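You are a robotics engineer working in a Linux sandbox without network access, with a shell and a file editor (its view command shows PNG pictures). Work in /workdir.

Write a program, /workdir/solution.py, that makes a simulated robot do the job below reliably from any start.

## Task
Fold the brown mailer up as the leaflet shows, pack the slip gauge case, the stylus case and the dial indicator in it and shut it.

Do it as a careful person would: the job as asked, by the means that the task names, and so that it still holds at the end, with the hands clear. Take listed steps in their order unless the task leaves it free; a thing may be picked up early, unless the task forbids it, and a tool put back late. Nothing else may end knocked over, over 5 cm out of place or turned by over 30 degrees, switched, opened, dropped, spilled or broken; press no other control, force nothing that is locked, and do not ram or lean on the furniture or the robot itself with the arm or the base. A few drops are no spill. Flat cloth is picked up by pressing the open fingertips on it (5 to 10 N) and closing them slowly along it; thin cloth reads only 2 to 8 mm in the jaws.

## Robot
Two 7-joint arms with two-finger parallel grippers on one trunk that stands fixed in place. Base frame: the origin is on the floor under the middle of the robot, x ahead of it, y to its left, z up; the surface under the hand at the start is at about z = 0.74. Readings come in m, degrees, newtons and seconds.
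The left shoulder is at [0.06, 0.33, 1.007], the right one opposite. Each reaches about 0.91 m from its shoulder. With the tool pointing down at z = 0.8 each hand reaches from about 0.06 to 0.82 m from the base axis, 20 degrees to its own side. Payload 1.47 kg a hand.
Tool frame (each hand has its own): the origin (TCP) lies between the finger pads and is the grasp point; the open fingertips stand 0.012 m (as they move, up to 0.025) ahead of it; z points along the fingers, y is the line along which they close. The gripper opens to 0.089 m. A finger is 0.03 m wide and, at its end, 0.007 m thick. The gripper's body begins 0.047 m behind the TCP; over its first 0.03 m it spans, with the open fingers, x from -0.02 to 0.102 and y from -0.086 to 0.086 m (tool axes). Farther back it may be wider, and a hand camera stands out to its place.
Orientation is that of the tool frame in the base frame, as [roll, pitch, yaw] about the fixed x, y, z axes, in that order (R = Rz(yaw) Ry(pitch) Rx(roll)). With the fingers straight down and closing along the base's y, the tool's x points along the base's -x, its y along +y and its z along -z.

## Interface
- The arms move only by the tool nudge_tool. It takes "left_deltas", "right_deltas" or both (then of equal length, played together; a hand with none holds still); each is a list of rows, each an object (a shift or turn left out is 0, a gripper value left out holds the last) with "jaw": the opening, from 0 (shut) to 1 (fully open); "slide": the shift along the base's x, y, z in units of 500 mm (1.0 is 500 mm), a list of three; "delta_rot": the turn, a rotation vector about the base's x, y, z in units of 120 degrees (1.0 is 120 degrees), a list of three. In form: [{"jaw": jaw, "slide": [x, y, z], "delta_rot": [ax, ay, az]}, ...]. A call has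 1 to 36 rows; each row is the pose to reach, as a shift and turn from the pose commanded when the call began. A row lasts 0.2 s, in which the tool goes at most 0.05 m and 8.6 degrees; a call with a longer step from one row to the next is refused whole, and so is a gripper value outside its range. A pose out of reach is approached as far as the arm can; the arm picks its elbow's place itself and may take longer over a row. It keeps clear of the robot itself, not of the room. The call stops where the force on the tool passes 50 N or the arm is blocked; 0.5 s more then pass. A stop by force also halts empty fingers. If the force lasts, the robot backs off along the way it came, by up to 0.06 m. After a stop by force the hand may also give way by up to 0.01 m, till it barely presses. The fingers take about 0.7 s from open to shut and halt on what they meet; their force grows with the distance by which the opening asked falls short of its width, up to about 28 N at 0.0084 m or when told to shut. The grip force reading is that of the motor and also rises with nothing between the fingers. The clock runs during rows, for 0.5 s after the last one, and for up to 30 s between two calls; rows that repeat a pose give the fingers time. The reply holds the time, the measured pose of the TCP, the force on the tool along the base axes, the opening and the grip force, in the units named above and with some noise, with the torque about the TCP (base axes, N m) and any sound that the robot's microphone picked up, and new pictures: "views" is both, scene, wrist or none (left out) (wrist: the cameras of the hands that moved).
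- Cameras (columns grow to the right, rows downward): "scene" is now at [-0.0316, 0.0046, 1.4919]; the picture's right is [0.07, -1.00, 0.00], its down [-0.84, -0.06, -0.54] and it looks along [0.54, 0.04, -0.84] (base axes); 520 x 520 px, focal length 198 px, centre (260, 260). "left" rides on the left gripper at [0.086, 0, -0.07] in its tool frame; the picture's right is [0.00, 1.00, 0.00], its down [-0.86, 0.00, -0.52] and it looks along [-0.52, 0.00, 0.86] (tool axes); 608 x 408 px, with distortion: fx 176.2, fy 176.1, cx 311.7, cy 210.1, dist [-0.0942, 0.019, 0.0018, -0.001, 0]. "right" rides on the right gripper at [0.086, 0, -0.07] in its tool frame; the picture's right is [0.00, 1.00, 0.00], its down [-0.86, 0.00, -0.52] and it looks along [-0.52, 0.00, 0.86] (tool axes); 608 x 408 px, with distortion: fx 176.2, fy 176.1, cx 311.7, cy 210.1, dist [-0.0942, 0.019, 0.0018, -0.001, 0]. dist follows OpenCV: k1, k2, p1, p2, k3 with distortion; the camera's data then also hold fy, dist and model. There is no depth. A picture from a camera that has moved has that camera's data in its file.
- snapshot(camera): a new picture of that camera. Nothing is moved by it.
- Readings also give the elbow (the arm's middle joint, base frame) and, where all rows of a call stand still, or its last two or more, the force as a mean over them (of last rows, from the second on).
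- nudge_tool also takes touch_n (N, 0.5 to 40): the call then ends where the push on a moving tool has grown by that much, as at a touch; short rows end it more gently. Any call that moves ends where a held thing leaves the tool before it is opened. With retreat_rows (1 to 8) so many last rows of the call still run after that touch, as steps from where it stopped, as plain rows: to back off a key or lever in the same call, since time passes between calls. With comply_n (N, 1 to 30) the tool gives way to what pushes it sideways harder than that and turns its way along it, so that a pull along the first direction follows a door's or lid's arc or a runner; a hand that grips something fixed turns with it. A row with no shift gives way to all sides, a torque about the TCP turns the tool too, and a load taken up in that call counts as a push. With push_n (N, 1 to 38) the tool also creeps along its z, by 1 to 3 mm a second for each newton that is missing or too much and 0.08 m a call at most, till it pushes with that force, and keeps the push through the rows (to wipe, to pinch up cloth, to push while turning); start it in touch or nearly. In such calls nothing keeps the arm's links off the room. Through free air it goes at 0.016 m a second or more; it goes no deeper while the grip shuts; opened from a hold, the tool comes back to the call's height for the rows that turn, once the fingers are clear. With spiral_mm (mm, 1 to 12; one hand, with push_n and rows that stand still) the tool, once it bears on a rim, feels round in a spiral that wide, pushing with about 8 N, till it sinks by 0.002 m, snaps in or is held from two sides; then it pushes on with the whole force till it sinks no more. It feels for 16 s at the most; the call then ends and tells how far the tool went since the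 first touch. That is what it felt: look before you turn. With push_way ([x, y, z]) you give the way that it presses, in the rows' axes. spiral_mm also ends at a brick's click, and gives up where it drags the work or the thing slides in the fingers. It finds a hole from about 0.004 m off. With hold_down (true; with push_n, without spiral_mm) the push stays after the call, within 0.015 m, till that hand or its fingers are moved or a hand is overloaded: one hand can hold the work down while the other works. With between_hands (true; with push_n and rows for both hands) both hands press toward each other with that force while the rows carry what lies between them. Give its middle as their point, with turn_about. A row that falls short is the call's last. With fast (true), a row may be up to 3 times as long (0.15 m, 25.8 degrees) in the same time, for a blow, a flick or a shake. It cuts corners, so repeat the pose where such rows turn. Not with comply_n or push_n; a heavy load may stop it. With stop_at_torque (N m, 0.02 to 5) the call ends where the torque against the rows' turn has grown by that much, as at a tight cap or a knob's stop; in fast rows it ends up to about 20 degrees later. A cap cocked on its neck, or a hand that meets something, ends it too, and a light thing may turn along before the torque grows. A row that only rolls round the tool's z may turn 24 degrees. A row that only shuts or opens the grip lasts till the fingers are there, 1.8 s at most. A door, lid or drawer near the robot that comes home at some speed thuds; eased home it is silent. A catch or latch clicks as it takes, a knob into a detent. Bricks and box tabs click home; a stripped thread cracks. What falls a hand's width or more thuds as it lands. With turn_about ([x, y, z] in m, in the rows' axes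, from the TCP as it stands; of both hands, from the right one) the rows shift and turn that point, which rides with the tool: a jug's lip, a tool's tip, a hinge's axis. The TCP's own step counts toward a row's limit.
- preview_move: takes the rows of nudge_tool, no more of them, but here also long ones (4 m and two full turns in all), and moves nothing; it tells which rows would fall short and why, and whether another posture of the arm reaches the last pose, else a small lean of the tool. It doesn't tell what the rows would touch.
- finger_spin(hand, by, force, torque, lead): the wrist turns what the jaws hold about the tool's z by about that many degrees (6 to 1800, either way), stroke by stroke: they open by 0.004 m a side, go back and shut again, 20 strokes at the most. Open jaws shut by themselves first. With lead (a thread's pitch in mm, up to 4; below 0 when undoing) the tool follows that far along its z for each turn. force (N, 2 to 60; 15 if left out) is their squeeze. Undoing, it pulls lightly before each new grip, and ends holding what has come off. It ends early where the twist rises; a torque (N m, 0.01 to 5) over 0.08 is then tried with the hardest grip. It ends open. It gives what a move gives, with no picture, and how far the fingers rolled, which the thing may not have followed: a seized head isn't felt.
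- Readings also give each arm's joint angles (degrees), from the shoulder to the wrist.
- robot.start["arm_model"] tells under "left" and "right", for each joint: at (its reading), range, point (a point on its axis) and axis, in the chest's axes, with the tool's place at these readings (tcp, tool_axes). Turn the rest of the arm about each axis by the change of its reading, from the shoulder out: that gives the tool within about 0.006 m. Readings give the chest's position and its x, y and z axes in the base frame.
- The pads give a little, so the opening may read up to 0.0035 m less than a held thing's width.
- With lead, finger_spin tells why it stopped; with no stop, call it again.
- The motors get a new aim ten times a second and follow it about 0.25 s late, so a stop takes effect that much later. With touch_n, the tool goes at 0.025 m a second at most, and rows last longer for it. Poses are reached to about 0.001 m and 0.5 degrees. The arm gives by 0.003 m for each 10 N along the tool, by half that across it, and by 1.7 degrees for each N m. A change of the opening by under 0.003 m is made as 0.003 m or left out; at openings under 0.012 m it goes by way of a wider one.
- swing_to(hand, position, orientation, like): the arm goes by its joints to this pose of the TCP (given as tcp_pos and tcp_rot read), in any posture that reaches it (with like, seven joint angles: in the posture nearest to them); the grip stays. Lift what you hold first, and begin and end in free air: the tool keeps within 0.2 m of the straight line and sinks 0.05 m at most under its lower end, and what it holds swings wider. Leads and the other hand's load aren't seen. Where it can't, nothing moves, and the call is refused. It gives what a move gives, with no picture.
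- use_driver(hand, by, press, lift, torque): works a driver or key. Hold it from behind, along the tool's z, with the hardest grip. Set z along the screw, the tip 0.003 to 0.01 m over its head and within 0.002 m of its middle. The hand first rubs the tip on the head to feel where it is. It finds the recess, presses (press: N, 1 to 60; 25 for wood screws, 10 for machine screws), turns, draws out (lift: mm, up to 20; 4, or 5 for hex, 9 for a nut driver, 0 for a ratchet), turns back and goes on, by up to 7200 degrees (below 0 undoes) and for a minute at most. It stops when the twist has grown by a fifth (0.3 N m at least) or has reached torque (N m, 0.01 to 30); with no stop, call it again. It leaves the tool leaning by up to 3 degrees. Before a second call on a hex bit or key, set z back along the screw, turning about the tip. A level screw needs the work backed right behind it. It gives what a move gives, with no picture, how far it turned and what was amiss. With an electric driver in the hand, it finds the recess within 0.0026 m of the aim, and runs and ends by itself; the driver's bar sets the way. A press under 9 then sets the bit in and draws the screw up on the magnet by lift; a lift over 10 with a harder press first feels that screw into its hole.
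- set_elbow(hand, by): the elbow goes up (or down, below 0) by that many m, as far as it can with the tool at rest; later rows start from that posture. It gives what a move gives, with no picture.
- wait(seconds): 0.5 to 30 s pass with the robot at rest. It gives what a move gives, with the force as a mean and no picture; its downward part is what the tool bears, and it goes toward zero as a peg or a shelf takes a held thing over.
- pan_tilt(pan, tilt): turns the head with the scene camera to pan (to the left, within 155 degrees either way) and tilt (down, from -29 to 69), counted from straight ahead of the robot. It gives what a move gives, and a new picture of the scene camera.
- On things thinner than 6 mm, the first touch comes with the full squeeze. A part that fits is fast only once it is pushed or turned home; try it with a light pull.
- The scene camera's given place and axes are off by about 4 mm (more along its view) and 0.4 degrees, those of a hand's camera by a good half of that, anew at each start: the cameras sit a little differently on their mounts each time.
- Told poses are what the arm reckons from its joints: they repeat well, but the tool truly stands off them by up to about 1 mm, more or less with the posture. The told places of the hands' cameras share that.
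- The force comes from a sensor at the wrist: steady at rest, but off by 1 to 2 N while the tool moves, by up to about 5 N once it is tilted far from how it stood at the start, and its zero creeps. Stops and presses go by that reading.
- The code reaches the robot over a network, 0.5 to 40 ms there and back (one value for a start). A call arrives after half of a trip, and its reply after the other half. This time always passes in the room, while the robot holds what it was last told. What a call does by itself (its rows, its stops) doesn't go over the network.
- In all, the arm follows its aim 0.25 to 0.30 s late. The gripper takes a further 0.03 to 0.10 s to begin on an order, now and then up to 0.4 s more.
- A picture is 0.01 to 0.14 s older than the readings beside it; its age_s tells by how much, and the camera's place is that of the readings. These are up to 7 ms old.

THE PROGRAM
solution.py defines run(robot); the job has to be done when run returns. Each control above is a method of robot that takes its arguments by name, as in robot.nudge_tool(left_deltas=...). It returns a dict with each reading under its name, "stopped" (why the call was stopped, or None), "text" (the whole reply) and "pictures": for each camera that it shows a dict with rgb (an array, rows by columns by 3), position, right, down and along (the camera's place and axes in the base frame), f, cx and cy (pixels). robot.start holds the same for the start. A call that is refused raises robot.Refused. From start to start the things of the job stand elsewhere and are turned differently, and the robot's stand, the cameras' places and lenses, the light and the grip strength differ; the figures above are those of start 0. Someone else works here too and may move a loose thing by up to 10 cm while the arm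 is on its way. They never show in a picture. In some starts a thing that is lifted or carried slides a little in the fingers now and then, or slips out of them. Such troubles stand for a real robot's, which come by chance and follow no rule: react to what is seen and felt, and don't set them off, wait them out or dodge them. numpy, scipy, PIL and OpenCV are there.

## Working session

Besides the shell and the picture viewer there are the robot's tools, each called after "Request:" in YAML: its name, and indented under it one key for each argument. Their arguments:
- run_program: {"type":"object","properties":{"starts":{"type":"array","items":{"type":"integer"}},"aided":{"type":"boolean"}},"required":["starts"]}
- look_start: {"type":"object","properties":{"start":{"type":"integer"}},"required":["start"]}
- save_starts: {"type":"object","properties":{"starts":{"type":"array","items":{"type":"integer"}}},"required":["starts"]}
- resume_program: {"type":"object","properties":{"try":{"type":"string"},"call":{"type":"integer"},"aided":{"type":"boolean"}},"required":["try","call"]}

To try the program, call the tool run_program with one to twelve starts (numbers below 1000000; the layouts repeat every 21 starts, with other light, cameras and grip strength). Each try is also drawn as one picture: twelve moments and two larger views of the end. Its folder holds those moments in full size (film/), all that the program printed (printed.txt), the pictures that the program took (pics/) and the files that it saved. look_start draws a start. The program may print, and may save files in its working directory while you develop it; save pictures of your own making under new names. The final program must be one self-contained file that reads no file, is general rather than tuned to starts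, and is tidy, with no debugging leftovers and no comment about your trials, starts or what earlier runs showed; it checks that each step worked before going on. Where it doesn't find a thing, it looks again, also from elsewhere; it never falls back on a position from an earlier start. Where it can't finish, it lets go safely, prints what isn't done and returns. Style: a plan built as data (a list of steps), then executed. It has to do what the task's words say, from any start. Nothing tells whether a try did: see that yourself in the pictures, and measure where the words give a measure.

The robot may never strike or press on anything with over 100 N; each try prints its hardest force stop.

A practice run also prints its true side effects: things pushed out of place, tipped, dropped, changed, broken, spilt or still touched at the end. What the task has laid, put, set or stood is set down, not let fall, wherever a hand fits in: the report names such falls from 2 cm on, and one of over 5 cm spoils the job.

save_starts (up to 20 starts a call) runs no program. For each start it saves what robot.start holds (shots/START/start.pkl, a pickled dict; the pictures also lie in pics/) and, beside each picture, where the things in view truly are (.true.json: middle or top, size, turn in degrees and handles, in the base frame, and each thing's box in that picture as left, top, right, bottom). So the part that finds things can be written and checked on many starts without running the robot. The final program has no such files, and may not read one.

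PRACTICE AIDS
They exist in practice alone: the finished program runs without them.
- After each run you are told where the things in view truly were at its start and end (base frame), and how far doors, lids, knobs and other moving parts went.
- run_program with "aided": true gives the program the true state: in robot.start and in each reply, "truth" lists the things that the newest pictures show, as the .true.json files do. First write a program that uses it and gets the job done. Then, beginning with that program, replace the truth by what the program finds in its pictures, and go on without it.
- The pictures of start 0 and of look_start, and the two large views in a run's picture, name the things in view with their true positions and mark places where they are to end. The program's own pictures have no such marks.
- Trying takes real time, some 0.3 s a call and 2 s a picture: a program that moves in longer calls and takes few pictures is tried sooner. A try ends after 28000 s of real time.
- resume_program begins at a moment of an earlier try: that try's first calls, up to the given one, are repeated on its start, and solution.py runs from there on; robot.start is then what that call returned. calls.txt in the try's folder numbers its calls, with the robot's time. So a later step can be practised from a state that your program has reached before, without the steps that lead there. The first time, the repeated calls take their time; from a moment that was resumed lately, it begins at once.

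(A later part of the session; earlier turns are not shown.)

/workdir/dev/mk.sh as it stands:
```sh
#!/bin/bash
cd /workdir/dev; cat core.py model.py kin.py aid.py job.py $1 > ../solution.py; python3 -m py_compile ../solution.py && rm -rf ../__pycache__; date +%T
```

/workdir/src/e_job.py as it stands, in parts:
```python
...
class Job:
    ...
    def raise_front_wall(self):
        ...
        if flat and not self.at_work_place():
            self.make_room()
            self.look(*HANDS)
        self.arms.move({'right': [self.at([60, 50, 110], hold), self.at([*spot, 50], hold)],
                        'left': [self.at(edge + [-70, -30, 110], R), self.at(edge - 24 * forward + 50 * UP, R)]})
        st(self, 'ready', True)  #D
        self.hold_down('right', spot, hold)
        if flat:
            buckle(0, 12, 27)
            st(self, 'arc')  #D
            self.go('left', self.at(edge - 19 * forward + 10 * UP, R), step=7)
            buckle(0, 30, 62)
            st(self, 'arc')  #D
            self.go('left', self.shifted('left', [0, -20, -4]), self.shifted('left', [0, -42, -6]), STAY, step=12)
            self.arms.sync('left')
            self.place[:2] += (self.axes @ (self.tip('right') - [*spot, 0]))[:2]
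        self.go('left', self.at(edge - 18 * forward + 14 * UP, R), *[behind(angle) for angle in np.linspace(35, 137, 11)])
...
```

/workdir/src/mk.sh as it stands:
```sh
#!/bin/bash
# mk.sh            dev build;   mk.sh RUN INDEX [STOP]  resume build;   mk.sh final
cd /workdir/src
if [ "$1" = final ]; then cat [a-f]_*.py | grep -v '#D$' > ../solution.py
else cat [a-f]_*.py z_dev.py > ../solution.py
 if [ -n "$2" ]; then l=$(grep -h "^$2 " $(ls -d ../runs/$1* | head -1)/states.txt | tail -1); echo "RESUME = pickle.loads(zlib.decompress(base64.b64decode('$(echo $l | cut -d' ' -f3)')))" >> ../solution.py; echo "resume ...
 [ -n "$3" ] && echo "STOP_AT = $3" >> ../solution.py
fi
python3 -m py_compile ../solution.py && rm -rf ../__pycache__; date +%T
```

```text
truly, at the end (base frame, m): brown mailer middle [0.498, -0.006, 0.742], turned -91.0 degrees; slip gauge case middle [0.515, -0.479, 0.749], turned -55.0 degrees; brown mailer inside top [0.502, -0.006, 0.743], turned -91.0 degrees; stylus case middle [0.635, -0.479, 0.748], turned -55.0 degrees; dial indicator middle [0.584, 0.44, 0.748], turned -34.0 degrees; brown mailer right front ear middle [0.422, -0.127, 0.77], turned to -0.1 degrees (shut 90.0, open 0.0); brown mailer left front ear middle [0.425, 0.118, 0.77], turned to 0.0 degrees (shut 90.0, open 0.0); brown mailer right outer wall middle [0.496, -0.137, 0.742], turned to 0.0 degrees (shut 90.0, open 0.0); brown mailer right wall top middle [0.495, -0.173, 0.742], turned to 0.1 degrees (shut 90.0, open 0.0); brown mailer left outer wall middle [0.5, 0.125, 0.742], turned to 0.1 degrees (shut 90.0, open 0.0); brown mailer left wall top middle [0.5, 0.161, 0.742], turned to 0.1 degrees (shut 90.0, open 0.0); brown mailer right inner wall middle [0.495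, -0.208, 0.742], turned to 0.1 degrees (shut 90.0, open 0.0); brown mailer left inner wall middle [0.501, 0.196, 0.742], turned to 0.0 degrees (shut 90.0, open 0.0); brown mailer front wall middle [0.423, -0.005, 0.771], turned to 66.2 degrees (shut 90.0, open 0.0); brown mailer right back ear middle [0.589, -0.13, 0.742], turned to 0.3 degrees (shut 90.0, open 0.0); brown mailer left back ear middle [0.592, 0.115, 0.742], turned to 0.4 degrees (shut 90.0, open 0.0)
truly, parts that move: brown mailer right back ear turns from 90 (shut) to 0 (open) degrees: 0 at the start, 0 to 0.3 on the way, 0.3 at the end; brown mailer right lid wing turns from 90 (shut) to 0 (open) degrees: 0 at the start, 0 to 0.1 on the way, 0.1 at the end; brown mailer right inner wall turns from 90 (shut) to 0 (open) degrees: 0 at the start, 0 to 0.1 on the way, 0.1 at the end; brown mailer right wall top turns from 90 (shut) to 0 (open) degrees: 0 at the start, 0 to 0.2 on the way, 0.1 at the end; brown mailer right outer wall turns from 90 (shut) to 0 (open) degrees: 0 at the start, 0 to 0.4 on the way, 0 at the end; brown mailer lid turns from 90 (shut) to 0 (open) degrees: -0 at the start, -0.1 to -0 on the way, -0 at the end; brown mailer left front ear turns from 90 (shut) to 0 (open) degrees: -0 at the start, -0 to -0 on the way, 0 at the end; brown mailer back wall turns from 90 (shut) to 0 (open) degrees: -0 at the start, -0 to 0.1 on the way, 0 at the end
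Could not fold the front wall up: stopped in row 4 (right hand): the force on the tool passed its limit at 50 N (the readings are from after the stop); the commanded pose is now the measured one.
The mailer is folded, packed and shut.

start 42: the program ran to its end; ended at 133 s after 92 calls; force stops 0; side effects: none; picture: runs/056_start42/film.png
truly, at the start (base frame, m): brown mailer middle [0.456, -0.012, 0.741], turned -80.0 degrees; slip gauge case middle [0.395, -0.264, 0.749], turned -12.0 degrees; brown mailer inside top [0.46, -0.012, 0.743], turned -80.0 degrees; stylus case middle [0.587, -0.245, 0.748], turned 27.0 degrees; dial indicator middle [0.487, 0.352, 0.748], turned 144.0 degrees; brown mailer left inner wall middle [0.42, 0.187, 0.741], turned to 0.0 degrees (shut 90.0, open 0.0); brown mailer left wall top middle [0.426, 0.152, 0.741], turned to 0.0 degrees (shut 90.0, open 0.0); brown mailer left back ear middle [0.525, 0.125, 0.741], turned to 0.0 degrees (shut 90.0, open 0.0); brown mailer left outer wall middle [0.432, 0.117, 0.741], turned to 0.0 degrees (shut 90.0, open 0.0); brown mailer right front ear middle [0.386, -0.149, 0.741], turned to -0.0 degrees (shut 90.0, open 0.0); brown mailer right wall top middle [0.485, -0.176, 0.741], turned to 0.0 degrees (shut 90.0, open 0.0); brown mailer right inner wall middle [0.492, -0.211, 0.741], turned to 0.0 degrees (shut 90.0, open 0.0); brown mailer right outer wall middle [0.479, -0.141, 0.741], turned to 0.0 degrees (shut 90.0, open 0.0); brown mailer left lid wing middle [0.62, 0.131, 0.741], turned to 0.0 degrees (shut 90.0, open 0.0); brown mailer left front ear middle [0.343, 0.092, 0.741], turned to -0.0 degrees (shut 90.0, open 0.0); brown mailer right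 back ear middle [0.569, -0.116, 0.741], turned to 0.0 degrees (shut 90.0, open 0.0)
truly, at the end (base frame, m): brown mailer middle [0.506, -0.012, 0.742], turned -86.0 degrees; slip gauge case middle [0.41, -0.486, 0.749], turned -55.0 degrees; brown mailer inside top [0.51, -0.011, 0.743], turned -86.0 degrees; stylus case middle [0.575, -0.486, 0.748], turned 125.0 degrees; dial indicator middle [0.493, 0.468, 0.748], turned 145.0 degrees; brown mailer right front ear middle [0.439, -0.138, 0.77], turned to -1.3 degrees (shut 90.0, open 0.0); brown mailer left front ear middle [0.424, 0.106, 0.77], turned to -1.3 degrees (shut 90.0, open 0.0); brown mailer right outer wall middle [0.514, -0.142, 0.742], turned to 0.0 degrees (shut 90.0, open 0.0); brown mailer right wall top middle [0.516, -0.178, 0.742], turned to 0.1 degrees (shut 90.0, open 0.0); brown mailer left outer wall middle [0.498, 0.119, 0.742], turned to 0.0 degrees (shut 90.0, open 0.0); brown mailer left wall top middle [0.496, 0.155, 0.742], turned to 0.2 degrees (shut 90.0, open 0.0); brown mailer right inner wall middle [0.518, -0.213, 0.742], turned to -0.0 degrees (shut 90.0, open 0.0); brown mailer left inner wall middle [0.493, 0.19, 0.742], turned to -0.0 degrees (shut 90.0, open 0.0); brown mailer front wall middle [0.432, -0.016, 0.771], turned to 67.4 degrees (shut 90.0, open 0.0); brown mailer right back ear middle [0.606, -0.128, 0.742], turned to 0.0 degrees (shut 90.0, open 0.0); brown mailer left back ear middle [0.591, 0.116, 0.742], turned to 0.1 degrees (shut 90.0, open 0.0)
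truly, parts that move: brown mailer left inner wall turns from 90 (shut) to 0 (open) degrees: 0 at the start, 0 to 0 on the way, -0 at the end; brown mailer left wall top turns from 90 (shut) to 0 (open) degrees: 0 at the start, 0 to 0.2 on the way, 0.2 at the end; brown mailer left back ear turns from 90 (shut) to 0 (open) degrees: 0 at the start, 0 to 0.1 on the way, 0.1 at the end; brown mailer left outer wall turns from 90 (shut) to 0 (open) degrees: 0 at the start, 0 to 0 on the way, 0 at the end; brown mailer right front ear turns from 90 (shut) to 0 (open) degrees: -0 at the start, -1.6 to -0 on the way, -1.3 at the end; brown mailer right wall top turns from 90 (shut) to 0 (open) degrees: 0 at the start, 0 to 0.2 on the way, 0.1 at the end; brown mailer right inner wall turns from 90 (shut) to 0 (open) degrees: 0 at the start, 0 to 0 on the way, -0 at the end; brown mailer right outer wall turns from 90 (shut) to 0 (open) degrees: 0 at the start, 0 to 0.2 on the way, 0 at the end
The mailer is folded, packed and shut.

start 59: the program ran to its end; ended at 137 s after 92 calls; force stops 0; side effects: none; picture: runs/056_start59/film.png
truly, at the start (base frame, m): brown mailer middle [0.558, -0.029, 0.741], turned -78.0 degrees; slip gauge case middle [0.476, -0.322, 0.749], turned 85.0 degrees; brown mailer inside top [0.562, -0.028, 0.743], turned -78.0 degrees; stylus case middle [0.711, -0.361, 0.748], turned -52.0 degrees; dial indicator middle [0.615, 0.32, 0.748], turned 42.0 degrees; brown mailer right front ear middle [0.493, -0.168, 0.741], turned to -0.0 degrees (shut 90.0, open 0.0); brown mailer left front ear middle [0.442, 0.072, 0.741], turned to -0.0 degrees (shut 90.0, open 0.0); brown mailer left inner wall middle [0.516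, 0.169, 0.741], turned to 0.0 degrees (shut 90.0, open 0.0); brown mailer right inner wall middle [0.6, -0.226, 0.741], turned to 0.0 degrees (shut 90.0, open 0.0); brown mailer right wall top middle [0.593, -0.192, 0.741], turned to 0.0 degrees (shut 90.0, open 0.0); brown mailer left wall top middle [0.523, 0.134, 0.741], turned to 0.0 degrees (shut 90.0, open 0.0); brown mailer right outer wall middle [0.585, -0.157, 0.741], turned to 0.0 degrees (shut 90.0, open 0.0); brown mailer left outer wall middle [0.531, 0.099, 0.741], turned to 0.0 degrees (shut 90.0, open 0.0); brown mailer front wall middle [0.466, -0.048, 0.741], turned to 0.0 degrees (shut 90.0, open 0.0); brown mailer left back ear middle [0.623, 0.11, 0.741], turned to 0.0 degrees (shut 90.0, open 0.0); brown mailer right back ear middle [0.674, -0.129, 0.741], turned to 0.0 degrees (shut 90.0, open 0.0)
truly, at the end (base frame, m): brown mailer middle [0.493, -0.005, 0.741], turned -88.0 degrees; slip gauge case middle [0.483, -0.485, 0.749], turned 124.0 degrees; brown mailer inside top [0.497, -0.005, 0.743], turned -88.0 degrees; stylus case middle [0.663, -0.484, 0.748], turned -55.0 degrees; dial indicator middle [0.58, 0.443, 0.748], turned -32.0 degrees; brown mailer left front ear middle [0.415, 0.115, 0.77], turned to -0.9 degrees (shut 90.0, open 0.0); brown mailer right front ear middle [0.423, -0.13, 0.77], turned to -0.9 degrees (shut 90.0, open 0.0); brown mailer right outer wall middle [0.498, -0.136, 0.742], turned to 0.1 degrees (shut 90.0, open 0.0); brown mailer right wall top middle [0.499, -0.172, 0.742], turned to 0.2 degrees (shut 90.0, open 0.0); brown mailer left outer wall middle [0.489, 0.126, 0.742], turned to 0.0 degrees (shut 90.0, open 0.0); brown mailer left wall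 top middle [0.488, 0.162, 0.742], turned to 0.0 degrees (shut 90.0, open 0.0); brown mailer right inner wall middle [0.5, -0.207, 0.742], turned to -0.0 degrees (shut 90.0, open 0.0); brown mailer left inner wall middle [0.486, 0.197, 0.742], turned to 0.0 degrees (shut 90.0, open 0.0); brown mailer front wall middle [0.419, -0.008, 0.771], turned to 67.0 degrees (shut 90.0, open 0.0); brown mailer right back ear middle [0.59, -0.124, 0.742], turned to 0.0 degrees (shut 90.0, open 0.0); brown mailer left back ear middle [0.582, 0.12, 0.742], turned to 0.1 degrees (shut 90.0, open 0.0)
truly, parts that move: brown mailer right front ear turns from 90 (shut) to 0 (open) degrees: -0 at the start, -0.9 to 0.2 on the way, -0.9 at the end; brown mailer left front ear turns from 90 (shut) to 0 (open) degrees: -0 at the start, -0.9 to -0 on the way, -0.9 at the end; brown mailer left inner wall turns from 90 (shut) to 0 (open) degrees: 0 at the start, 0 to 0 on the way, 0 at the end; brown mailer right inner wall turns from 90 (shut) to 0 (open) degrees: 0 at the start, 0 to 0 on the way, -0 at the end; brown mailer right wall top turns from 90 (shut) to 0 (open) degrees: 0 at the start, 0 to 0.2 on the way, 0.2 at the end; brown mailer left wall top turns from 90 (shut) to 0 (open) degrees: 0 at the start, 0 to 0 on the way, 0 at the end; brown mailer right outer wall turns from 90 (shut) to 0 (open) degrees: 0 at the start, 0 to 0.1 on the way, 0.1 at the end; brown mailer left outer wall turns from 90 (shut) to 0 (open) degrees: 0 at the start, 0 to 0 on the way, 0 at the end
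The mailer is folded, packed and shut.

start 38: the program ran to its end; ended at 136 s after 92 calls; force stops 0; side effects: none; picture: runs/056_start38/film.png
truly, at the start (base frame, m): brown mailer middle [0.558, -0.029, 0.741], turned -78.0 degrees; slip gauge case middle [0.476, -0.322, 0.749], turned 85.0 degrees; brown mailer inside top [0.562, -0.028, 0.743], turned -78.0 degrees; stylus case middle [0.712, -0.361, 0.748], turned -52.0 degrees; dial indicator middle [0.614, 0.32, 0.748], turned 42.0 degrees; brown mailer left inner wall middle [0.516, 0.169, 0.741], turned to 0.0 degrees (shut 90.0, open 0.0); brown mailer left wall top middle [0.523, 0.135, 0.741], turned to 0.0 degrees (shut 90.0, open 0.0); brown mailer left back ear middle [0.623, 0.111, 0.741], turned to 0.0 degrees (shut 90.0, open 0.0); brown mailer left outer wall middle [0.531, 0.1, 0.741], turned to 0.0 degrees (shut 90.0, open 0.0); brown mailer left lid wing middle [0.718, 0.119, 0.741], turned to 0.0 degrees (shut 90.0, open 0.0); brown mailer left front ear middle [0.442, 0.072, 0.741], turned to -0.0 degrees (shut 90.0, open 0.0); brown mailer back wall middle [0.65, -0.009, 0.741], turned to -0.0 degrees (shut 90.0, open 0.0); brown mailer lid middle [0.74, 0.011, 0.741], turned to -0.0 degrees (shut 90.0, open 0.0); brown mailer right front ear middle [0.493, -0.168, 0.741], turned to -0.0 degrees (shut 90.0, open 0.0); brown mailer front wall middle [0.466, -0.048, 0.741], turned to 0.0 degrees (shut 90.0, open 0.0); brown mailer tuck flap middle [0.827, 0.029, 0.741], turned to -0.0 degrees (shut 90.0, open 0.0)
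truly, at the end (base frame, m): brown mailer middle [0.487, -0.003, 0.742], turned -89.0 degrees; slip gauge case middle [0.49, -0.48, 0.749], turned 125.0 degrees; brown mailer inside top [0.491, -0.003, 0.743], turned -89.0 degrees; stylus case middle [0.668, -0.48, 0.748], turned -54.0 degrees; dial indicator middle [0.589, 0.436, 0.748], turned -35.0 degrees; brown mailer right front ear middle [0.415, -0.126, 0.77], turned to -0.4 degrees (shut 90.0, open 0.0); brown mailer left front ear middle [0.411, 0.119, 0.77], turned to -0.4 degrees (shut 90.0, open 0.0); brown mailer right outer wall middle [0.489, -0.134, 0.742], turned to -0.0 degrees (shut 90.0, open 0.0); brown mailer right wall top middle [0.49, -0.169, 0.742], turned to 0.1 degrees (shut 90.0, open 0.0); brown mailer left outer wall middle [0.485, 0.128, 0.742], turned to 0.0 degrees (shut 90.0, open 0.0); brown mailer left wall top middle [0.485, 0.164, 0.742], turned to 0.0 degrees (shut 90.0, open 0.0); brown mailer right inner wall middle [0.49, -0.205, 0.742], turned to -0.0 degrees (shut 90.0, open 0.0); brown mailer left inner wall middle [0.484, 0.199, 0.742], turned to -0.0 degrees (shut 90.0, open 0.0); brown mailer front wall middle [0.413, -0.004, 0.771], turned to 66.9 degrees (shut 90.0, open 0.0); brown mailer right back ear middle [0.582, -0.124, 0.742], turned to 0.1 degrees (shut 90.0, open 0.0); brown mailer left back ear middle [0.578, 0.121, 0.742], turned to 0.2 degrees (shut 90.0, open 0.0)
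truly, parts that move: brown mailer left inner wall turns from 90 (shut) to 0 (open) degrees: 0 at the start, 0 to 0 on the way, -0 at the end; brown mailer left wall top turns from 90 (shut) to 0 (open) degrees: 0 at the start, 0 to 0 on the way, 0 at the end; brown mailer left back ear turns from 90 (shut) to 0 (open) degrees: 0 at the start, 0 to 0.2 on the way, 0.2 at the end; brown mailer left outer wall turns from 90 (shut) to 0 (open) degrees: 0 at the start, 0 to 0.2 on the way, 0 at the end; brown mailer left lid wing turns from 90 (shut) to 0 (open) degrees: 0 at the start, 0 to 0.1 on the way, 0.1 at the end; brown mailer left front ear turns from 90 (shut) to 0 (open) degrees: -0 at the start, -0.4 to -0 on the way, -0.4 at the end; brown mailer back wall turns from 90 (shut) to 0 (open) degrees: -0 at the start, -0 to 0.2 on the way, 0 at the end; brown mailer lid turns from 90 (shut) to 0 (open) degrees: -0 at the start, -0.3 to -0 on the way, -0 at the end
The mailer is folded, packed and shut.

start 9: the program ran to its end; ended at 132 s after 92 calls; force stops 0; side effects: none; picture: runs/056_start9/film.png
truly, at the start (base frame, m): brown mailer middle [0.468, -0.032, 0.741], turned -106.0 degrees; slip gauge case middle [0.486, -0.341, 0.749], turned -47.0 degrees; brown mailer inside top [0.472, -0.033, 0.743], turned -106.0 degrees; stylus case middle [0.707, -0.271, 0.748], turned -86.0 degrees; dial indicator middle [0.556, 0.395, 0.748], turned 161.0 degrees; brown mailer right inner wall middle [0.412, -0.226, 0.741], turned to 0.0 degrees (shut 90.0, open 0.0); brown mailer right wall top middle [0.422, -0.192, 0.741], turned to 0.0 degrees (shut 90.0, open 0.0); brown mailer right back ear middle [0.523, -0.175,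 0.741], turned to 0.0 degrees (shut 90.0, open 0.0); brown mailer right outer wall middle [0.432, -0.158, 0.741], turned to 0.0 degrees (shut 90.0, open 0.0); brown mailer right lid wing middle [0.617, -0.191, 0.741], turned to 0.0 degrees (shut 90.0, open 0.0); brown mailer left front ear middle [0.413, 0.112, 0.741], turned to -0.0 degrees (shut 90.0, open 0.0); brown mailer left wall top middle [0.515, 0.128, 0.741], turned to 0.0 degrees (shut 90.0, open 0.0); brown mailer left inner wall middle [0.525, 0.162, 0.741], turned to 0.0 degrees (shut 90.0, open 0.0); brown mailer left outer wall middle [0.505, 0.094, 0.741], turned to 0.0 degrees (shut 90.0, open 0.0); brown mailer right front ear middle [0.345, -0.124, 0.741], turned to -0.0 degrees (shut 90.0, open 0.0); brown mailer front wall middle [0.378, -0.006, 0.741], turned to 0.0 degrees (shut 90.0, open 0.0)
truly, at the end (base frame, m): brown mailer middle [0.501, -0.003, 0.742], turned -95.0 degrees; slip gauge case middle [0.485, -0.478, 0.749], turned -55.0 degrees; brown mailer inside top [0.505, -0.003, 0.743], turned -95.0 degrees; stylus case middle [0.663, -0.477, 0.748], turned -55.0 degrees; dial indicator middle [0.555, 0.466, 0.748], turned 147.0 degrees; brown mailer left front ear middle [0.439, 0.126, 0.77], turned to -0.5 degrees (shut 90.0, open 0.0); brown mailer right front ear middle [0.416, -0.118, 0.77], turned to -0.4 degrees (shut 90.0, open 0.0); brown mailer right outer wall middle [0.489, -0.133, 0.742], turned to 0.0 degrees (shut 90.0, open 0.0); brown mailer left outer wall middle [0.514, 0.128, 0.742], turned to -0.0 degrees (shut 90.0, open 0.0); brown mailer right wall top middle [0.486, -0.169, 0.742], turned to 0.2 degrees (shut 90.0, open 0.0); brown mailer left wall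 top middle [0.517, 0.163, 0.742], turned to 0.1 degrees (shut 90.0, open 0.0); brown mailer right inner wall middle [0.483, -0.204, 0.742], turned to -0.0 degrees (shut 90.0, open 0.0); brown mailer left inner wall middle [0.52, 0.198, 0.742], turned to 0.0 degrees (shut 90.0, open 0.0); brown mailer front wall middle [0.428, 0.004, 0.771], turned to 67.0 degrees (shut 90.0, open 0.0); brown mailer right back ear middle [0.582, -0.133, 0.742], turned to 0.1 degrees (shut 90.0, open 0.0); brown mailer left back ear middle [0.605, 0.11, 0.742], turned to 0.0 degrees (shut 90.0, open 0.0)
truly, parts that move: brown mailer right inner wall turns from 90 (shut) to 0 (open) degrees: 0 at the start, 0 to 0 on the way, -0 at the end; brown mailer right wall top turns from 90 (shut) to 0 (open) degrees: 0 at the start, 0 to 0.3 on the way, 0.2 at the end; brown mailer right back ear turns from 90 (shut) to 0 (open) degrees: 0 at the start, 0 to 0.1 on the way, 0.1 at the end; brown mailer right outer wall turns from 90 (shut) to 0 (open) degrees: 0 at the start, 0 to 0 on the way, 0 at the end; brown mailer right lid wing turns from 90 (shut) to 0 (open) degrees: 0 at the start, 0 to 0 on the way, 0 at the end; brown mailer left front ear turns from 90 (shut) to 0 (open) degrees: -0 at the start, -0.5 to -0 on the way, -0.5 at the end; brown mailer left wall top turns from 90 (shut) to 0 (open) degrees: 0 at the start, 0 to 0.1 on the way, 0.1 at the end; brown mailer left inner wall turns from 90 (shut) to 0 (open) degrees: 0 at the start, 0 to 0 on the way, 0 at the end
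The mailer is folded, packed and shut.
```

```bash
cd /workdir && for d in runs/056*; do echo "# $d"; grep -E "^(push|arc|failed|over) " $d/log.txt | cut -c1-120; done
```

```text
# runs/056_start25
failed t26 L(180,265,27)F(0,-0,-0)w3q[-9,6,-6,143,8,30,-81] R(-278,-206,228)F(-0,-0,0)w89q[15,-9,-1,125,-0,64,-151] B(-0
push t172 L(-30,-134,-0)F(-1,-10,2)w0 R(-16,49,4)F(1,1,20)w0 B(1,6,1;-0)  
arc t174 L(-32,-125,26)F(-2,-14,1)w0 R(-15,52,4)F(1,5,21)w0 B(-0,11,1;-1) fw=24 
push t180 L(-30,-130,-0)F(-2,-13,5)w0 R(-15,52,4)F(1,5,21)w0 B(-0,11,1;-1) fw=6 
arc t182 L(-29,-87,55)F(-0,-3,-0)w0 R(-15,52,4)F(1,5,22)w0 B(-0,11,1;-1) fw=71 
over t187 L(-29,-44,32)F(-1,-2,2)w0 R(-15,42,4)F(1,5,21)w0 B(0,1,1;-1) fw=134 
# runs/056_start26
push t110 L(-31,-137,1)F(-2,-9,5)w0 R(-16,48,4)F(3,-1,22)w0 B(-2,4,1;-0)  
arc t113 L(-33,-127,25)F(-3,-13,0)w0 R(-16,52,4)F(1,6,20)w0 B(-3,9,1;-1) fw=22 
push t119 L(-29,-131,1)F(-0,-12,4)w0 R(-16,51,4)F(1,6,22)w0 B(-3,9,1;-1) fw=5 
arc t122 L(-29,-91,55)F(1,-4,-1)w0 R(-16,52,4)F(1,6,22)w0 B(-3,9,1;-1) fw=69 
over t126 L(-30,-43,32)F(-1,-4,4)w0 R(-15,42,4)F(1,6,21)w0 B(-1,-0,1;-1) fw=136 
# runs/056_start30
push t109 L(-30,-136,0)F(-2,-11,6)w0 R(-17,47,5)F(3,1,21)w0 B(-3,5,1;-1)  
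arc t112 L(-32,-126,25)F(-2,-13,0)w0 R(-17,50,5)F(1,5,21)w0 B(-3,10,1;-1) fw=22 
push t118 L(-30,-131,0)F(-2,-15,8)w0 R(-17,50,5)F(1,5,21)w0 B(-3,10,1;-1) fw=5 
arc t121 L(-30,-90,55)F(1,-3,0)w0 R(-17,51,5)F(1,5,21)w0 B(-3,10,1;-1) fw=70 
over t125 L(-29,-44,32)F(1,-2,4)w0 R(-15,42,5)F(1,5,21)w0 B(-1,2,1;-1) fw=134 
# runs/056_start35
push t110 L(-31,-137,-0)F(-2,-11,4)w0 R(-16,48,3)F(2,0,21)w0 B(-0,5,1;-0)  
arc t113 L(-32,-127,26)F(-3,-13,1)w0 R(-16,52,4)F(1,5,21)w0 B(-0,9,1;-0) fw=24 
push t119 L(-30,-133,-0)F(-1,-12,4)w0 R(-16,52,4)F(0,5,21)w0 B(-0,9,1;-0) fw=5 
arc t122 L(-30,-90,56)F(1,-4,0)w0 R(-16,52,4)F(1,5,22)w0 B(-0,9,1;-0) fw=71 
over t126 L(-30,-43,33)F(-1,-2,4)w0 R(-15,42,4)F(1,5,21)w0 B(0,-1,1;-0) fw=135 
# runs/056_start36
push t142 L(-30,-136,1)F(-2,-11,6)w0 R(-16,48,5)F(2,1,21)w0 B(-1,5,1;-0)  
arc t144 L(-32,-127,26)F(-3,-14,0)w0 R(-16,52,5)F(1,6,21)w0 B(-2,10,1;-1) fw=22 
push t150 L(-30,-131,0)F(1,-9,6)w0 R(-16,52,5)F(1,6,21)w0 B(-2,10,1;-1) fw=6 
arc t152 L(-31,-91,55)F(1,-3,-1)w0 R(-16,52,5)F(1,6,21)w0 B(-2,10,1;-1) fw=69 
over t157 L(-30,-45,31)F(-1,-3,4)w0 R(-15,42,5)F(1,7,21)w0 B(-0,-1,1;-1) fw=135 
# runs/056_start38
push t114 L(-31,-136,-1)F(-2,-10,2)w0 R(-16,49,5)F(3,2,21)w0 B(-1,5,2;-0) fw=-3 
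arc t116 L(-32,-127,26)F(-3,-13,1)w0 R(-16,52,5)F(2,5,21)w0 B(-1,9,1;-1) fw=22 
push t123 L(-30,-132,-2)F(-1,-13,1)w0 R(-16,52,5)F(2,5,20)w0 B(-1,9,1;-1) fw=2 
arc t125 L(-29,-90,55)F(1,-3,-1)w0 R(-16,53,5)F(2,5,22)w0 B(-2,9,1;-1) fw=70 
over t130 L(-30,-44,32)F(0,-2,3)w0 R(-15,42,5)F(2,5,22)w0 B(-1,-1,1;-1) fw=134 
# runs/056_start40
push t118 L(-31,-134,-0)F(-1,-11,3)w0 R(-16,48,5)F(1,2,20)w0 B(-1,8,1;-0)  
failed t121 L(-30,-126,22)F(-0,0,1)w0q[27,15,18,132,-8,34,-130] R(-15,52,5)F(0,-1,2)w0q[20,46,7,84,19,63,-50] B(-1,12,1;
push t163 L(-31,-135,0)F(-2,-12,5)w0 R(-16,48,4)F(2,1,21)w0 B(-1,6,1;0)  
arc t166 L(-32,-124,26)F(-3,-14,2)w0 R(-16,51,5)F(1,4,21)w0 B(-1,11,1;-1) fw=25 
push t172 L(-30,-129,-0)F(-2,-13,4)w0 R(-16,51,5)F(1,4,22)w0 B(-1,11,1;-1) fw=6 
arc t175 L(-30,-88,55)F(-1,-4,-0)w0 R(-16,51,5)F(1,4,22)w0 B(-1,11,1;-1) fw=71 
over t179 L(-29,-43,32)F(-0,-2,2)w0 R(-15,42,5)F(1,4,22)w0 B(0,2,1;-1) fw=134 
# runs/056_start42
push t111 L(-30,-137,0)F(-2,-12,5)w0 R(-16,48,5)F(2,1,21)w0 B(-2,5,1;-0)  
arc t114 L(-32,-128,26)F(-3,-13,1)w0 R(-16,52,5)F(1,5,20)w0 B(-1,9,1;-0) fw=23 
push t120 L(-30,-132,0)F(-2,-13,6)w0 R(-16,52,5)F(1,5,20)w0 B(-1,9,1;-0) fw=6 
arc t122 L(-30,-91,55)F(0,-3,-1)w0 R(-16,52,5)F(2,5,23)w0 B(-1,9,1;-0) fw=70 
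over t127 L(-29,-44,33)F(-0,-4,4)w0 R(-15,42,5)F(2,5,22)w0 B(-1,-1,1;-1) fw=135 
# runs/056_start59
push t114 L(-31,-135,-1)F(-2,-11,2)w0 R(-16,49,4)F(2,1,22)w0 B(-1,6,2;0)  
arc t117 L(-33,-127,27)F(-3,-14,1)w0 R(-16,51,5)F(1,6,21)w0 B(-1,9,1;-1) fw=23 
push t123 L(-30,-132,-2)F(-1,-13,1)w0 R(-16,52,5)F(1,6,21)w0 B(-1,10,1;-1) fw=4 
arc t126 L(-29,-89,55)F(1,-3,-1)w0 R(-16,52,5)F(1,6,22)w0 B(-1,10,1;-1) fw=71 
over t130 L(-29,-44,32)F(0,-4,4)w0 R(-15,42,5)F(1,6,21)w0 B(0,0,1;-1) fw=135 
# runs/056_start9
push t110 L(-30,-135,1)F(-2,-11,6)w0 R(-17,49,5)F(2,2,21)w0 B(-3,6,1;0)  
arc t112 L(-31,-125,26)F(-2,-11,1)w0 R(-16,53,5)F(1,7,20)w0 B(-3,11,1;-1) fw=22 
push t118 L(-30,-130,0)F(-1,-13,6)w0 R(-16,52,5)F(2,5,22)w0 B(-3,11,1;-1) fw=5 
arc t121 L(-30,-89,55)F(0,-3,-0)w0 R(-16,53,5)F(1,5,22)w0 B(-3,11,1;-1) fw=70 
over t126 L(-29,-44,32)F(-1,-2,4)w0 R(-15,42,5)F(1,5,22)w0 B(-1,0,1;-1) fw=134 
```

```bash
cd /workdir/src && sed -i 's/buckle(0, 12, 27)/buckle(0, 10, 22)/' e_job.py && ./mk.sh && cp e_job.py /tmp/e_job_057.py && timeout 550 python3 t_mock.py 3 2>&1 | tail -8 | cut -c1-200
```

```text
17:01:40
The mailer is folded, packed and shut.
3 [ 568. -117. -140.] [475. -10. -90.] 268 t574 c286 p68 styl[ 470 -480] slip[ 590 -480] dial[410 450] S S S lim:23lq7
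```

Request:
run_program:
  starts: [105,106,107,108,109,110,111,112,113,114,115,116]
  aided: true

```text
start 105: the program ran to its end; ended at 595 s after 338 calls; force stops 0; side effects: none; picture: runs/057_start105/film.png
truly, at the start (base frame, m): brown mailer middle [0.456, -0.012, 0.741], turned -80.0 degrees; slip gauge case middle [0.395, -0.264, 0.749], turned -12.0 degrees; brown mailer inside top [0.46, -0.012, 0.743], turned -80.0 degrees; stylus case middle [0.587, -0.245, 0.748], turned 27.0 degrees; dial indicator middle [0.487, 0.352, 0.748], turned 144.0 degrees; brown mailer left inner wall middle [0.42, 0.187, 0.741], turned to 0.0 degrees (shut 90.0, open 0.0); brown mailer left wall top middle [0.426, 0.152, 0.741], turned to 0.0 degrees (shut 90.0, open 0.0); brown mailer left outer wall middle [0.432, 0.117, 0.741], turned to 0.0 degrees (shut 90.0, open 0.0); brown mailer right front ear middle [0.386, -0.149, 0.741], turned to -0.0 degrees (shut 90.0, open 0.0); brown mailer right wall top middle [0.485, -0.176, 0.741], turned to 0.0 degrees (shut 90.0, open 0.0); brown mailer right outer wall middle [0.479, -0.141, 0.741], turned to 0.0 degrees (shut 90.0, open 0.0); brown mailer left back ear middle [0.525, 0.125, 0.741], turned to 0.0 degrees (shut 90.0, open 0.0); brown mailer right inner wall middle [0.492, -0.211, 0.741], turned to 0.0 degrees (shut 90.0, open 0.0); brown mailer left front ear middle [0.343, 0.092, 0.741], turned to -0.0 degrees (shut 90.0, open 0.0); brown mailer right back ear middle [0.569, -0.116, 0.741], turned to 0.0 degrees (shut 90.0, open 0.0); brown mailer front wall middle [0.363, -0.029, 0.741], turned to 0.0 degrees (shut 90.0, open 0.0)
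truly, at the end (base frame, m): brown mailer left wall top middle [0.5, 0.086, 0.806], turned to 92.0 degrees (shut 90.0, open 0.0); brown mailer right wall top middle [0.499, -0.104, 0.806], turned to 91.2 degrees (shut 90.0, open 0.0); brown mailer left lid wing middle [0.5, 0.078, 0.78], turned to 89.1 degrees (shut 90.0, open 0.0); brown mailer right lid wing middle [0.5, -0.096, 0.78], turned to 89.0 degrees (shut 90.0, open 0.0); brown mailer left outer wall middle [0.5, 0.09, 0.774], turned to 89.6 degrees (shut 90.0, open 0.0); brown mailer right outer wall middle [0.499, -0.107, 0.774], turned to 89.6 degrees (shut 90.0, open 0.0); brown mailer left inner wall middle [0.5, 0.082, 0.774], turned to 87.3 degrees (shut 90.0, open 0.0); brown mailer right inner wall middle [0.499, -0.1, 0.774], turned to 88.2 degrees (shut 90.0, open 0.0); brown mailer lid middle [0.5, -0.009, 0.804], turned to 91.0 degrees (shut 90.0, open 0.0); brown mailer front wall middle [0.438, -0.009, 0.774], turned to 89.2 degrees (shut 90.0, open 0.0); brown mailer tuck flap middle [0.441, -0.009, 0.773], turned to 88.6 degrees (shut 90.0, open 0.0); brown mailer back wall middle [0.56, -0.009, 0.774], turned to 91.2 degrees (shut 90.0, open 0.0)
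truly, parts that move: brown mailer left inner wall turns from 90 (shut) to 0 (open) degrees: 0 at the start, 0 to 108.7 on the way, 87.3 at the end; brown mailer left wall top turns from 90 (shut) to 0 (open) degrees: 0 at the start, -0.7 to 99 on the way, 92 at the end; brown mailer left outer wall turns from 90 (shut) to 0 (open) degrees: 0 at the start, -0.3 to 90.4 on the way, 89.6 at the end; brown mailer right front ear turns from 90 (shut) to 0 (open) degrees: -0 at the start, -0.8 to 172 on the way, 89.8 at the end; brown mailer right wall top turns from 90 (shut) to 0 (open) degrees: 0 at the start, 0 to 98.4 on the way, 91.2 at the end; brown mailer right outer wall turns from 90 (shut) to 0 (open) degrees: 0 at the start, -0.1 to 90.5 on the way, 89.6 at the end; brown mailer left back ear turns from 90 (shut) to 0 (open) degrees: 0 at the start, -6.7 to 172 on the way, 89.6 at the end; brown mailer right inner wall turns from 90 (shut) to 0 (open) degrees: 0 at the start, -0.1 to 108.8 on the way, 88.2 at the end
Could not make room and slide the blank to the work place: the slip gauge case slipped out of the fingers.
The mailer is folded, packed and shut.

start 106: the program ran to its end; ended at 591 s after 336 calls; force stops 0; side effects: none; picture: runs/057_start106/film.png
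truly, at the start (base frame, m): brown mailer middle [0.583, -0.014, 0.741], turned -20.0 degrees; slip gauge case middle [0.483, -0.229, 0.749], turned 106.0 degrees; brown mailer inside top [0.585, -0.01, 0.743], turned -20.0 degrees; stylus case middle [0.623, -0.306, 0.748], turned 90.0 degrees; dial indicator middle [0.478, 0.34, 0.748], turned -24.0 degrees; brown mailer left back ear middle [0.5, 0.115, 0.741], turned to 0.0 degrees (shut 90.0, open 0.0); brown mailer left inner wall middle [0.393, 0.055, 0.741], turned to 0.0 degrees (shut 90.0, open 0.0); brown mailer left wall top middle [0.427, 0.043, 0.741], turned to 0.0 degrees (shut 90.0, open 0.0); brown mailer left lid wing middle [0.543, 0.2, 0.741], turned to 0.0 degrees (shut 90.0, open 0.0); brown mailer left outer wall middle [0.46, 0.031, 0.741], turned to 0.0 degrees (shut 90.0, open 0.0); brown mailer front wall middle [0.552, -0.102, 0.741], turned to 0.0 degrees (shut 90.0, open 0.0); brown mailer left front ear middle [0.437, -0.059, 0.741], turned to -0.0 degrees (shut 90.0, open 0.0); brown mailer right front ear middle [0.667, -0.142, 0.741], turned to -0.0 degrees (shut 90.0, open 0.0); brown mailer back wall middle [0.616, 0.075, 0.741], turned to -0.0 degrees (shut 90.0, open 0.0); brown mailer lid middle [0.647, 0.162, 0.741], turned to -0.0 degrees (shut 90.0, open 0.0); brown mailer tuck flap middle [0.677, 0.245, 0.741], turned to -0.0 degrees (shut 90.0, open 0.0)
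truly, at the end (base frame, m): brown mailer left wall top middle [0.495, 0.085, 0.806], turned to 91.1 degrees (shut 90.0, open 0.0); brown mailer right wall top middle [0.496, -0.106, 0.806], turned to 92.8 degrees (shut 90.0, open 0.0); brown mailer left lid wing middle [0.495, 0.077, 0.78], turned to 89.1 degrees (shut 90.0, open 0.0); brown mailer right lid wing middle [0.497, -0.098, 0.78], turned to 88.1 degrees (shut 90.0, open 0.0); brown mailer left outer wall middle [0.495, 0.088, 0.774], turned to 89.6 degrees (shut 90.0, open 0.0); brown mailer right outer wall middle [0.496, -0.109, 0.774], turned to 89.6 degrees (shut 90.0, open 0.0); brown mailer left inner wall middle [0.495, 0.081, 0.774], turned to 88.2 degrees (shut 90.0, open 0.0); brown mailer right inner wall middle [0.496, -0.102, 0.774], turned to 87.5 degrees (shut 90.0, open 0.0); brown mailer lid middle [0.496, -0.011, 0.804], turned to 91.0 degrees (shut 90.0, open 0.0); brown mailer front wall middle [0.434, -0.011, 0.774], turned to 89.2 degrees (shut 90.0, open 0.0); brown mailer tuck flap middle [0.437, -0.011, 0.773], turned to 88.6 degrees (shut 90.0, open 0.0); brown mailer back wall middle [0.556, -0.01, 0.774], turned to 91.2 degrees (shut 90.0, open 0.0)
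truly, parts that move: brown mailer left back ear turns from 90 (shut) to 0 (open) degrees: 0 at the start, -6.4 to 172 on the way, 89.6 at the end; brown mailer left inner wall turns from 90 (shut) to 0 (open) degrees: 0 at the start, 0 to 109.5 on the way, 88.2 at the end; brown mailer left wall top turns from 90 (shut) to 0 (open) degrees: 0 at the start, -0.7 to 99.1 on the way, 91.1 at the end; brown mailer left lid wing turns from 90 (shut) to 0 (open) degrees: 0 at the start, -4.8 to 90.6 on the way, 89.1 at the end; brown mailer left outer wall turns from 90 (shut) to 0 (open) degrees: 0 at the start, -0.1 to 90.4 on the way, 89.6 at the end; brown mailer front wall turns from 90 (shut) to 0 (open) degrees: 0 at the start, 0 to 134.5 on the way, 89.2 at the end; brown mailer left front ear turns from 90 (shut) to 0 (open) degrees: -0 at the start, -0.6 to 172 on the way, 89.6 at the end; brown mailer right front ear turns from 90 (shut) to 0 (open) degrees: -0 at the start, -0.6 to 172 on the way, 89.5 at the end
The mailer is folded, packed and shut.

start 107: the program ran to its end; ended at 624 s after 348 calls; force stops 0; side effects: none; picture: runs/057_start107/film.png
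truly, at the start (base frame, m): brown mailer middle [0.531, -0.12, 0.741], turned -57.0 degrees; slip gauge case middle [0.764, -0.301, 0.749], turned 99.0 degrees; brown mailer inside top [0.534, -0.118, 0.743], turned -57.0 degrees; stylus case middle [0.611, -0.393, 0.748], turned 36.0 degrees; dial indicator middle [0.665, 0.35, 0.748], turned -178.0 degrees; brown mailer right front ear middle [0.52, -0.273, 0.741], turned to -0.0 degrees (shut 90.0, open 0.0); brown mailer left inner wall middle [0.421, 0.05, 0.741], turned to 0.0 degrees (shut 90.0, open 0.0); brown mailer front wall middle [0.452, -0.171, 0.741], turned to 0.0 degrees (shut 90.0, open 0.0); brown mailer left wall top middle [0.44, 0.02, 0.741], turned to 0.0 degrees (shut 90.0, open 0.0); brown mailer left outer wall middle [0.459, -0.01, 0.741], turned to 0.0 degrees (shut 90.0, open 0.0); brown mailer left front ear middle [0.386, -0.068, 0.741], turned to -0.0 degrees (shut 90.0, open 0.0); brown mailer right outer wall middle [0.602, -0.23, 0.741], turned to 0.0 degrees (shut 90.0, open 0.0); brown mailer right wall top middle [0.622, -0.26, 0.741], turned to 0.0 degrees (shut 90.0, open 0.0); brown mailer left back ear middle [0.542, 0.033, 0.741], turned to 0.0 degrees (shut 90.0, open 0.0); brown mailer right inner wall middle [0.641, -0.289, 0.741], turned to 0.0 degrees (shut 90.0, open 0.0); brown mailer left lid wing middle [0.627, 0.075, 0.741], turned to 0.0 degrees (shut 90.0, open 0.0)
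truly, at the end (base frame, m): brown mailer left wall top middle [0.504, 0.085, 0.806], turned to 90.5 degrees (shut 90.0, open 0.0); brown mailer right wall top middle [0.503, -0.106, 0.807], turned to 89.5 degrees (shut 90.0, open 0.0); brown mailer left lid wing middle [0.504, 0.077, 0.78], turned to 89.1 degrees (shut 90.0, open 0.0); brown mailer left outer wall middle [0.504, 0.088, 0.774], turned to 89.6 degrees (shut 90.0, open 0.0); brown mailer left inner wall middle [0.504, 0.081, 0.774], turned to 88.9 degrees (shut 90.0, open 0.0); brown mailer right lid wing middle [0.503, -0.098, 0.78], turned to 89.1 degrees (shut 90.0, open 0.0); brown mailer right outer wall middle [0.503, -0.109, 0.774], turned to 89.6 degrees (shut 90.0, open 0.0); brown mailer right inner wall middle [0.503, -0.102, 0.775], turned to 89.8 degrees (shut 90.0, open 0.0); brown mailer lid middle [0.503, -0.011, 0.804], turned to 91.0 degrees (shut 90.0, open 0.0); brown mailer front wall middle [0.441, -0.01, 0.774], turned to 89.2 degrees (shut 90.0, open 0.0); brown mailer tuck flap middle [0.444, -0.01, 0.773], turned to 88.6 degrees (shut 90.0, open 0.0); brown mailer back wall middle [0.564, -0.011, 0.774], turned to 91.2 degrees (shut 90.0, open 0.0)
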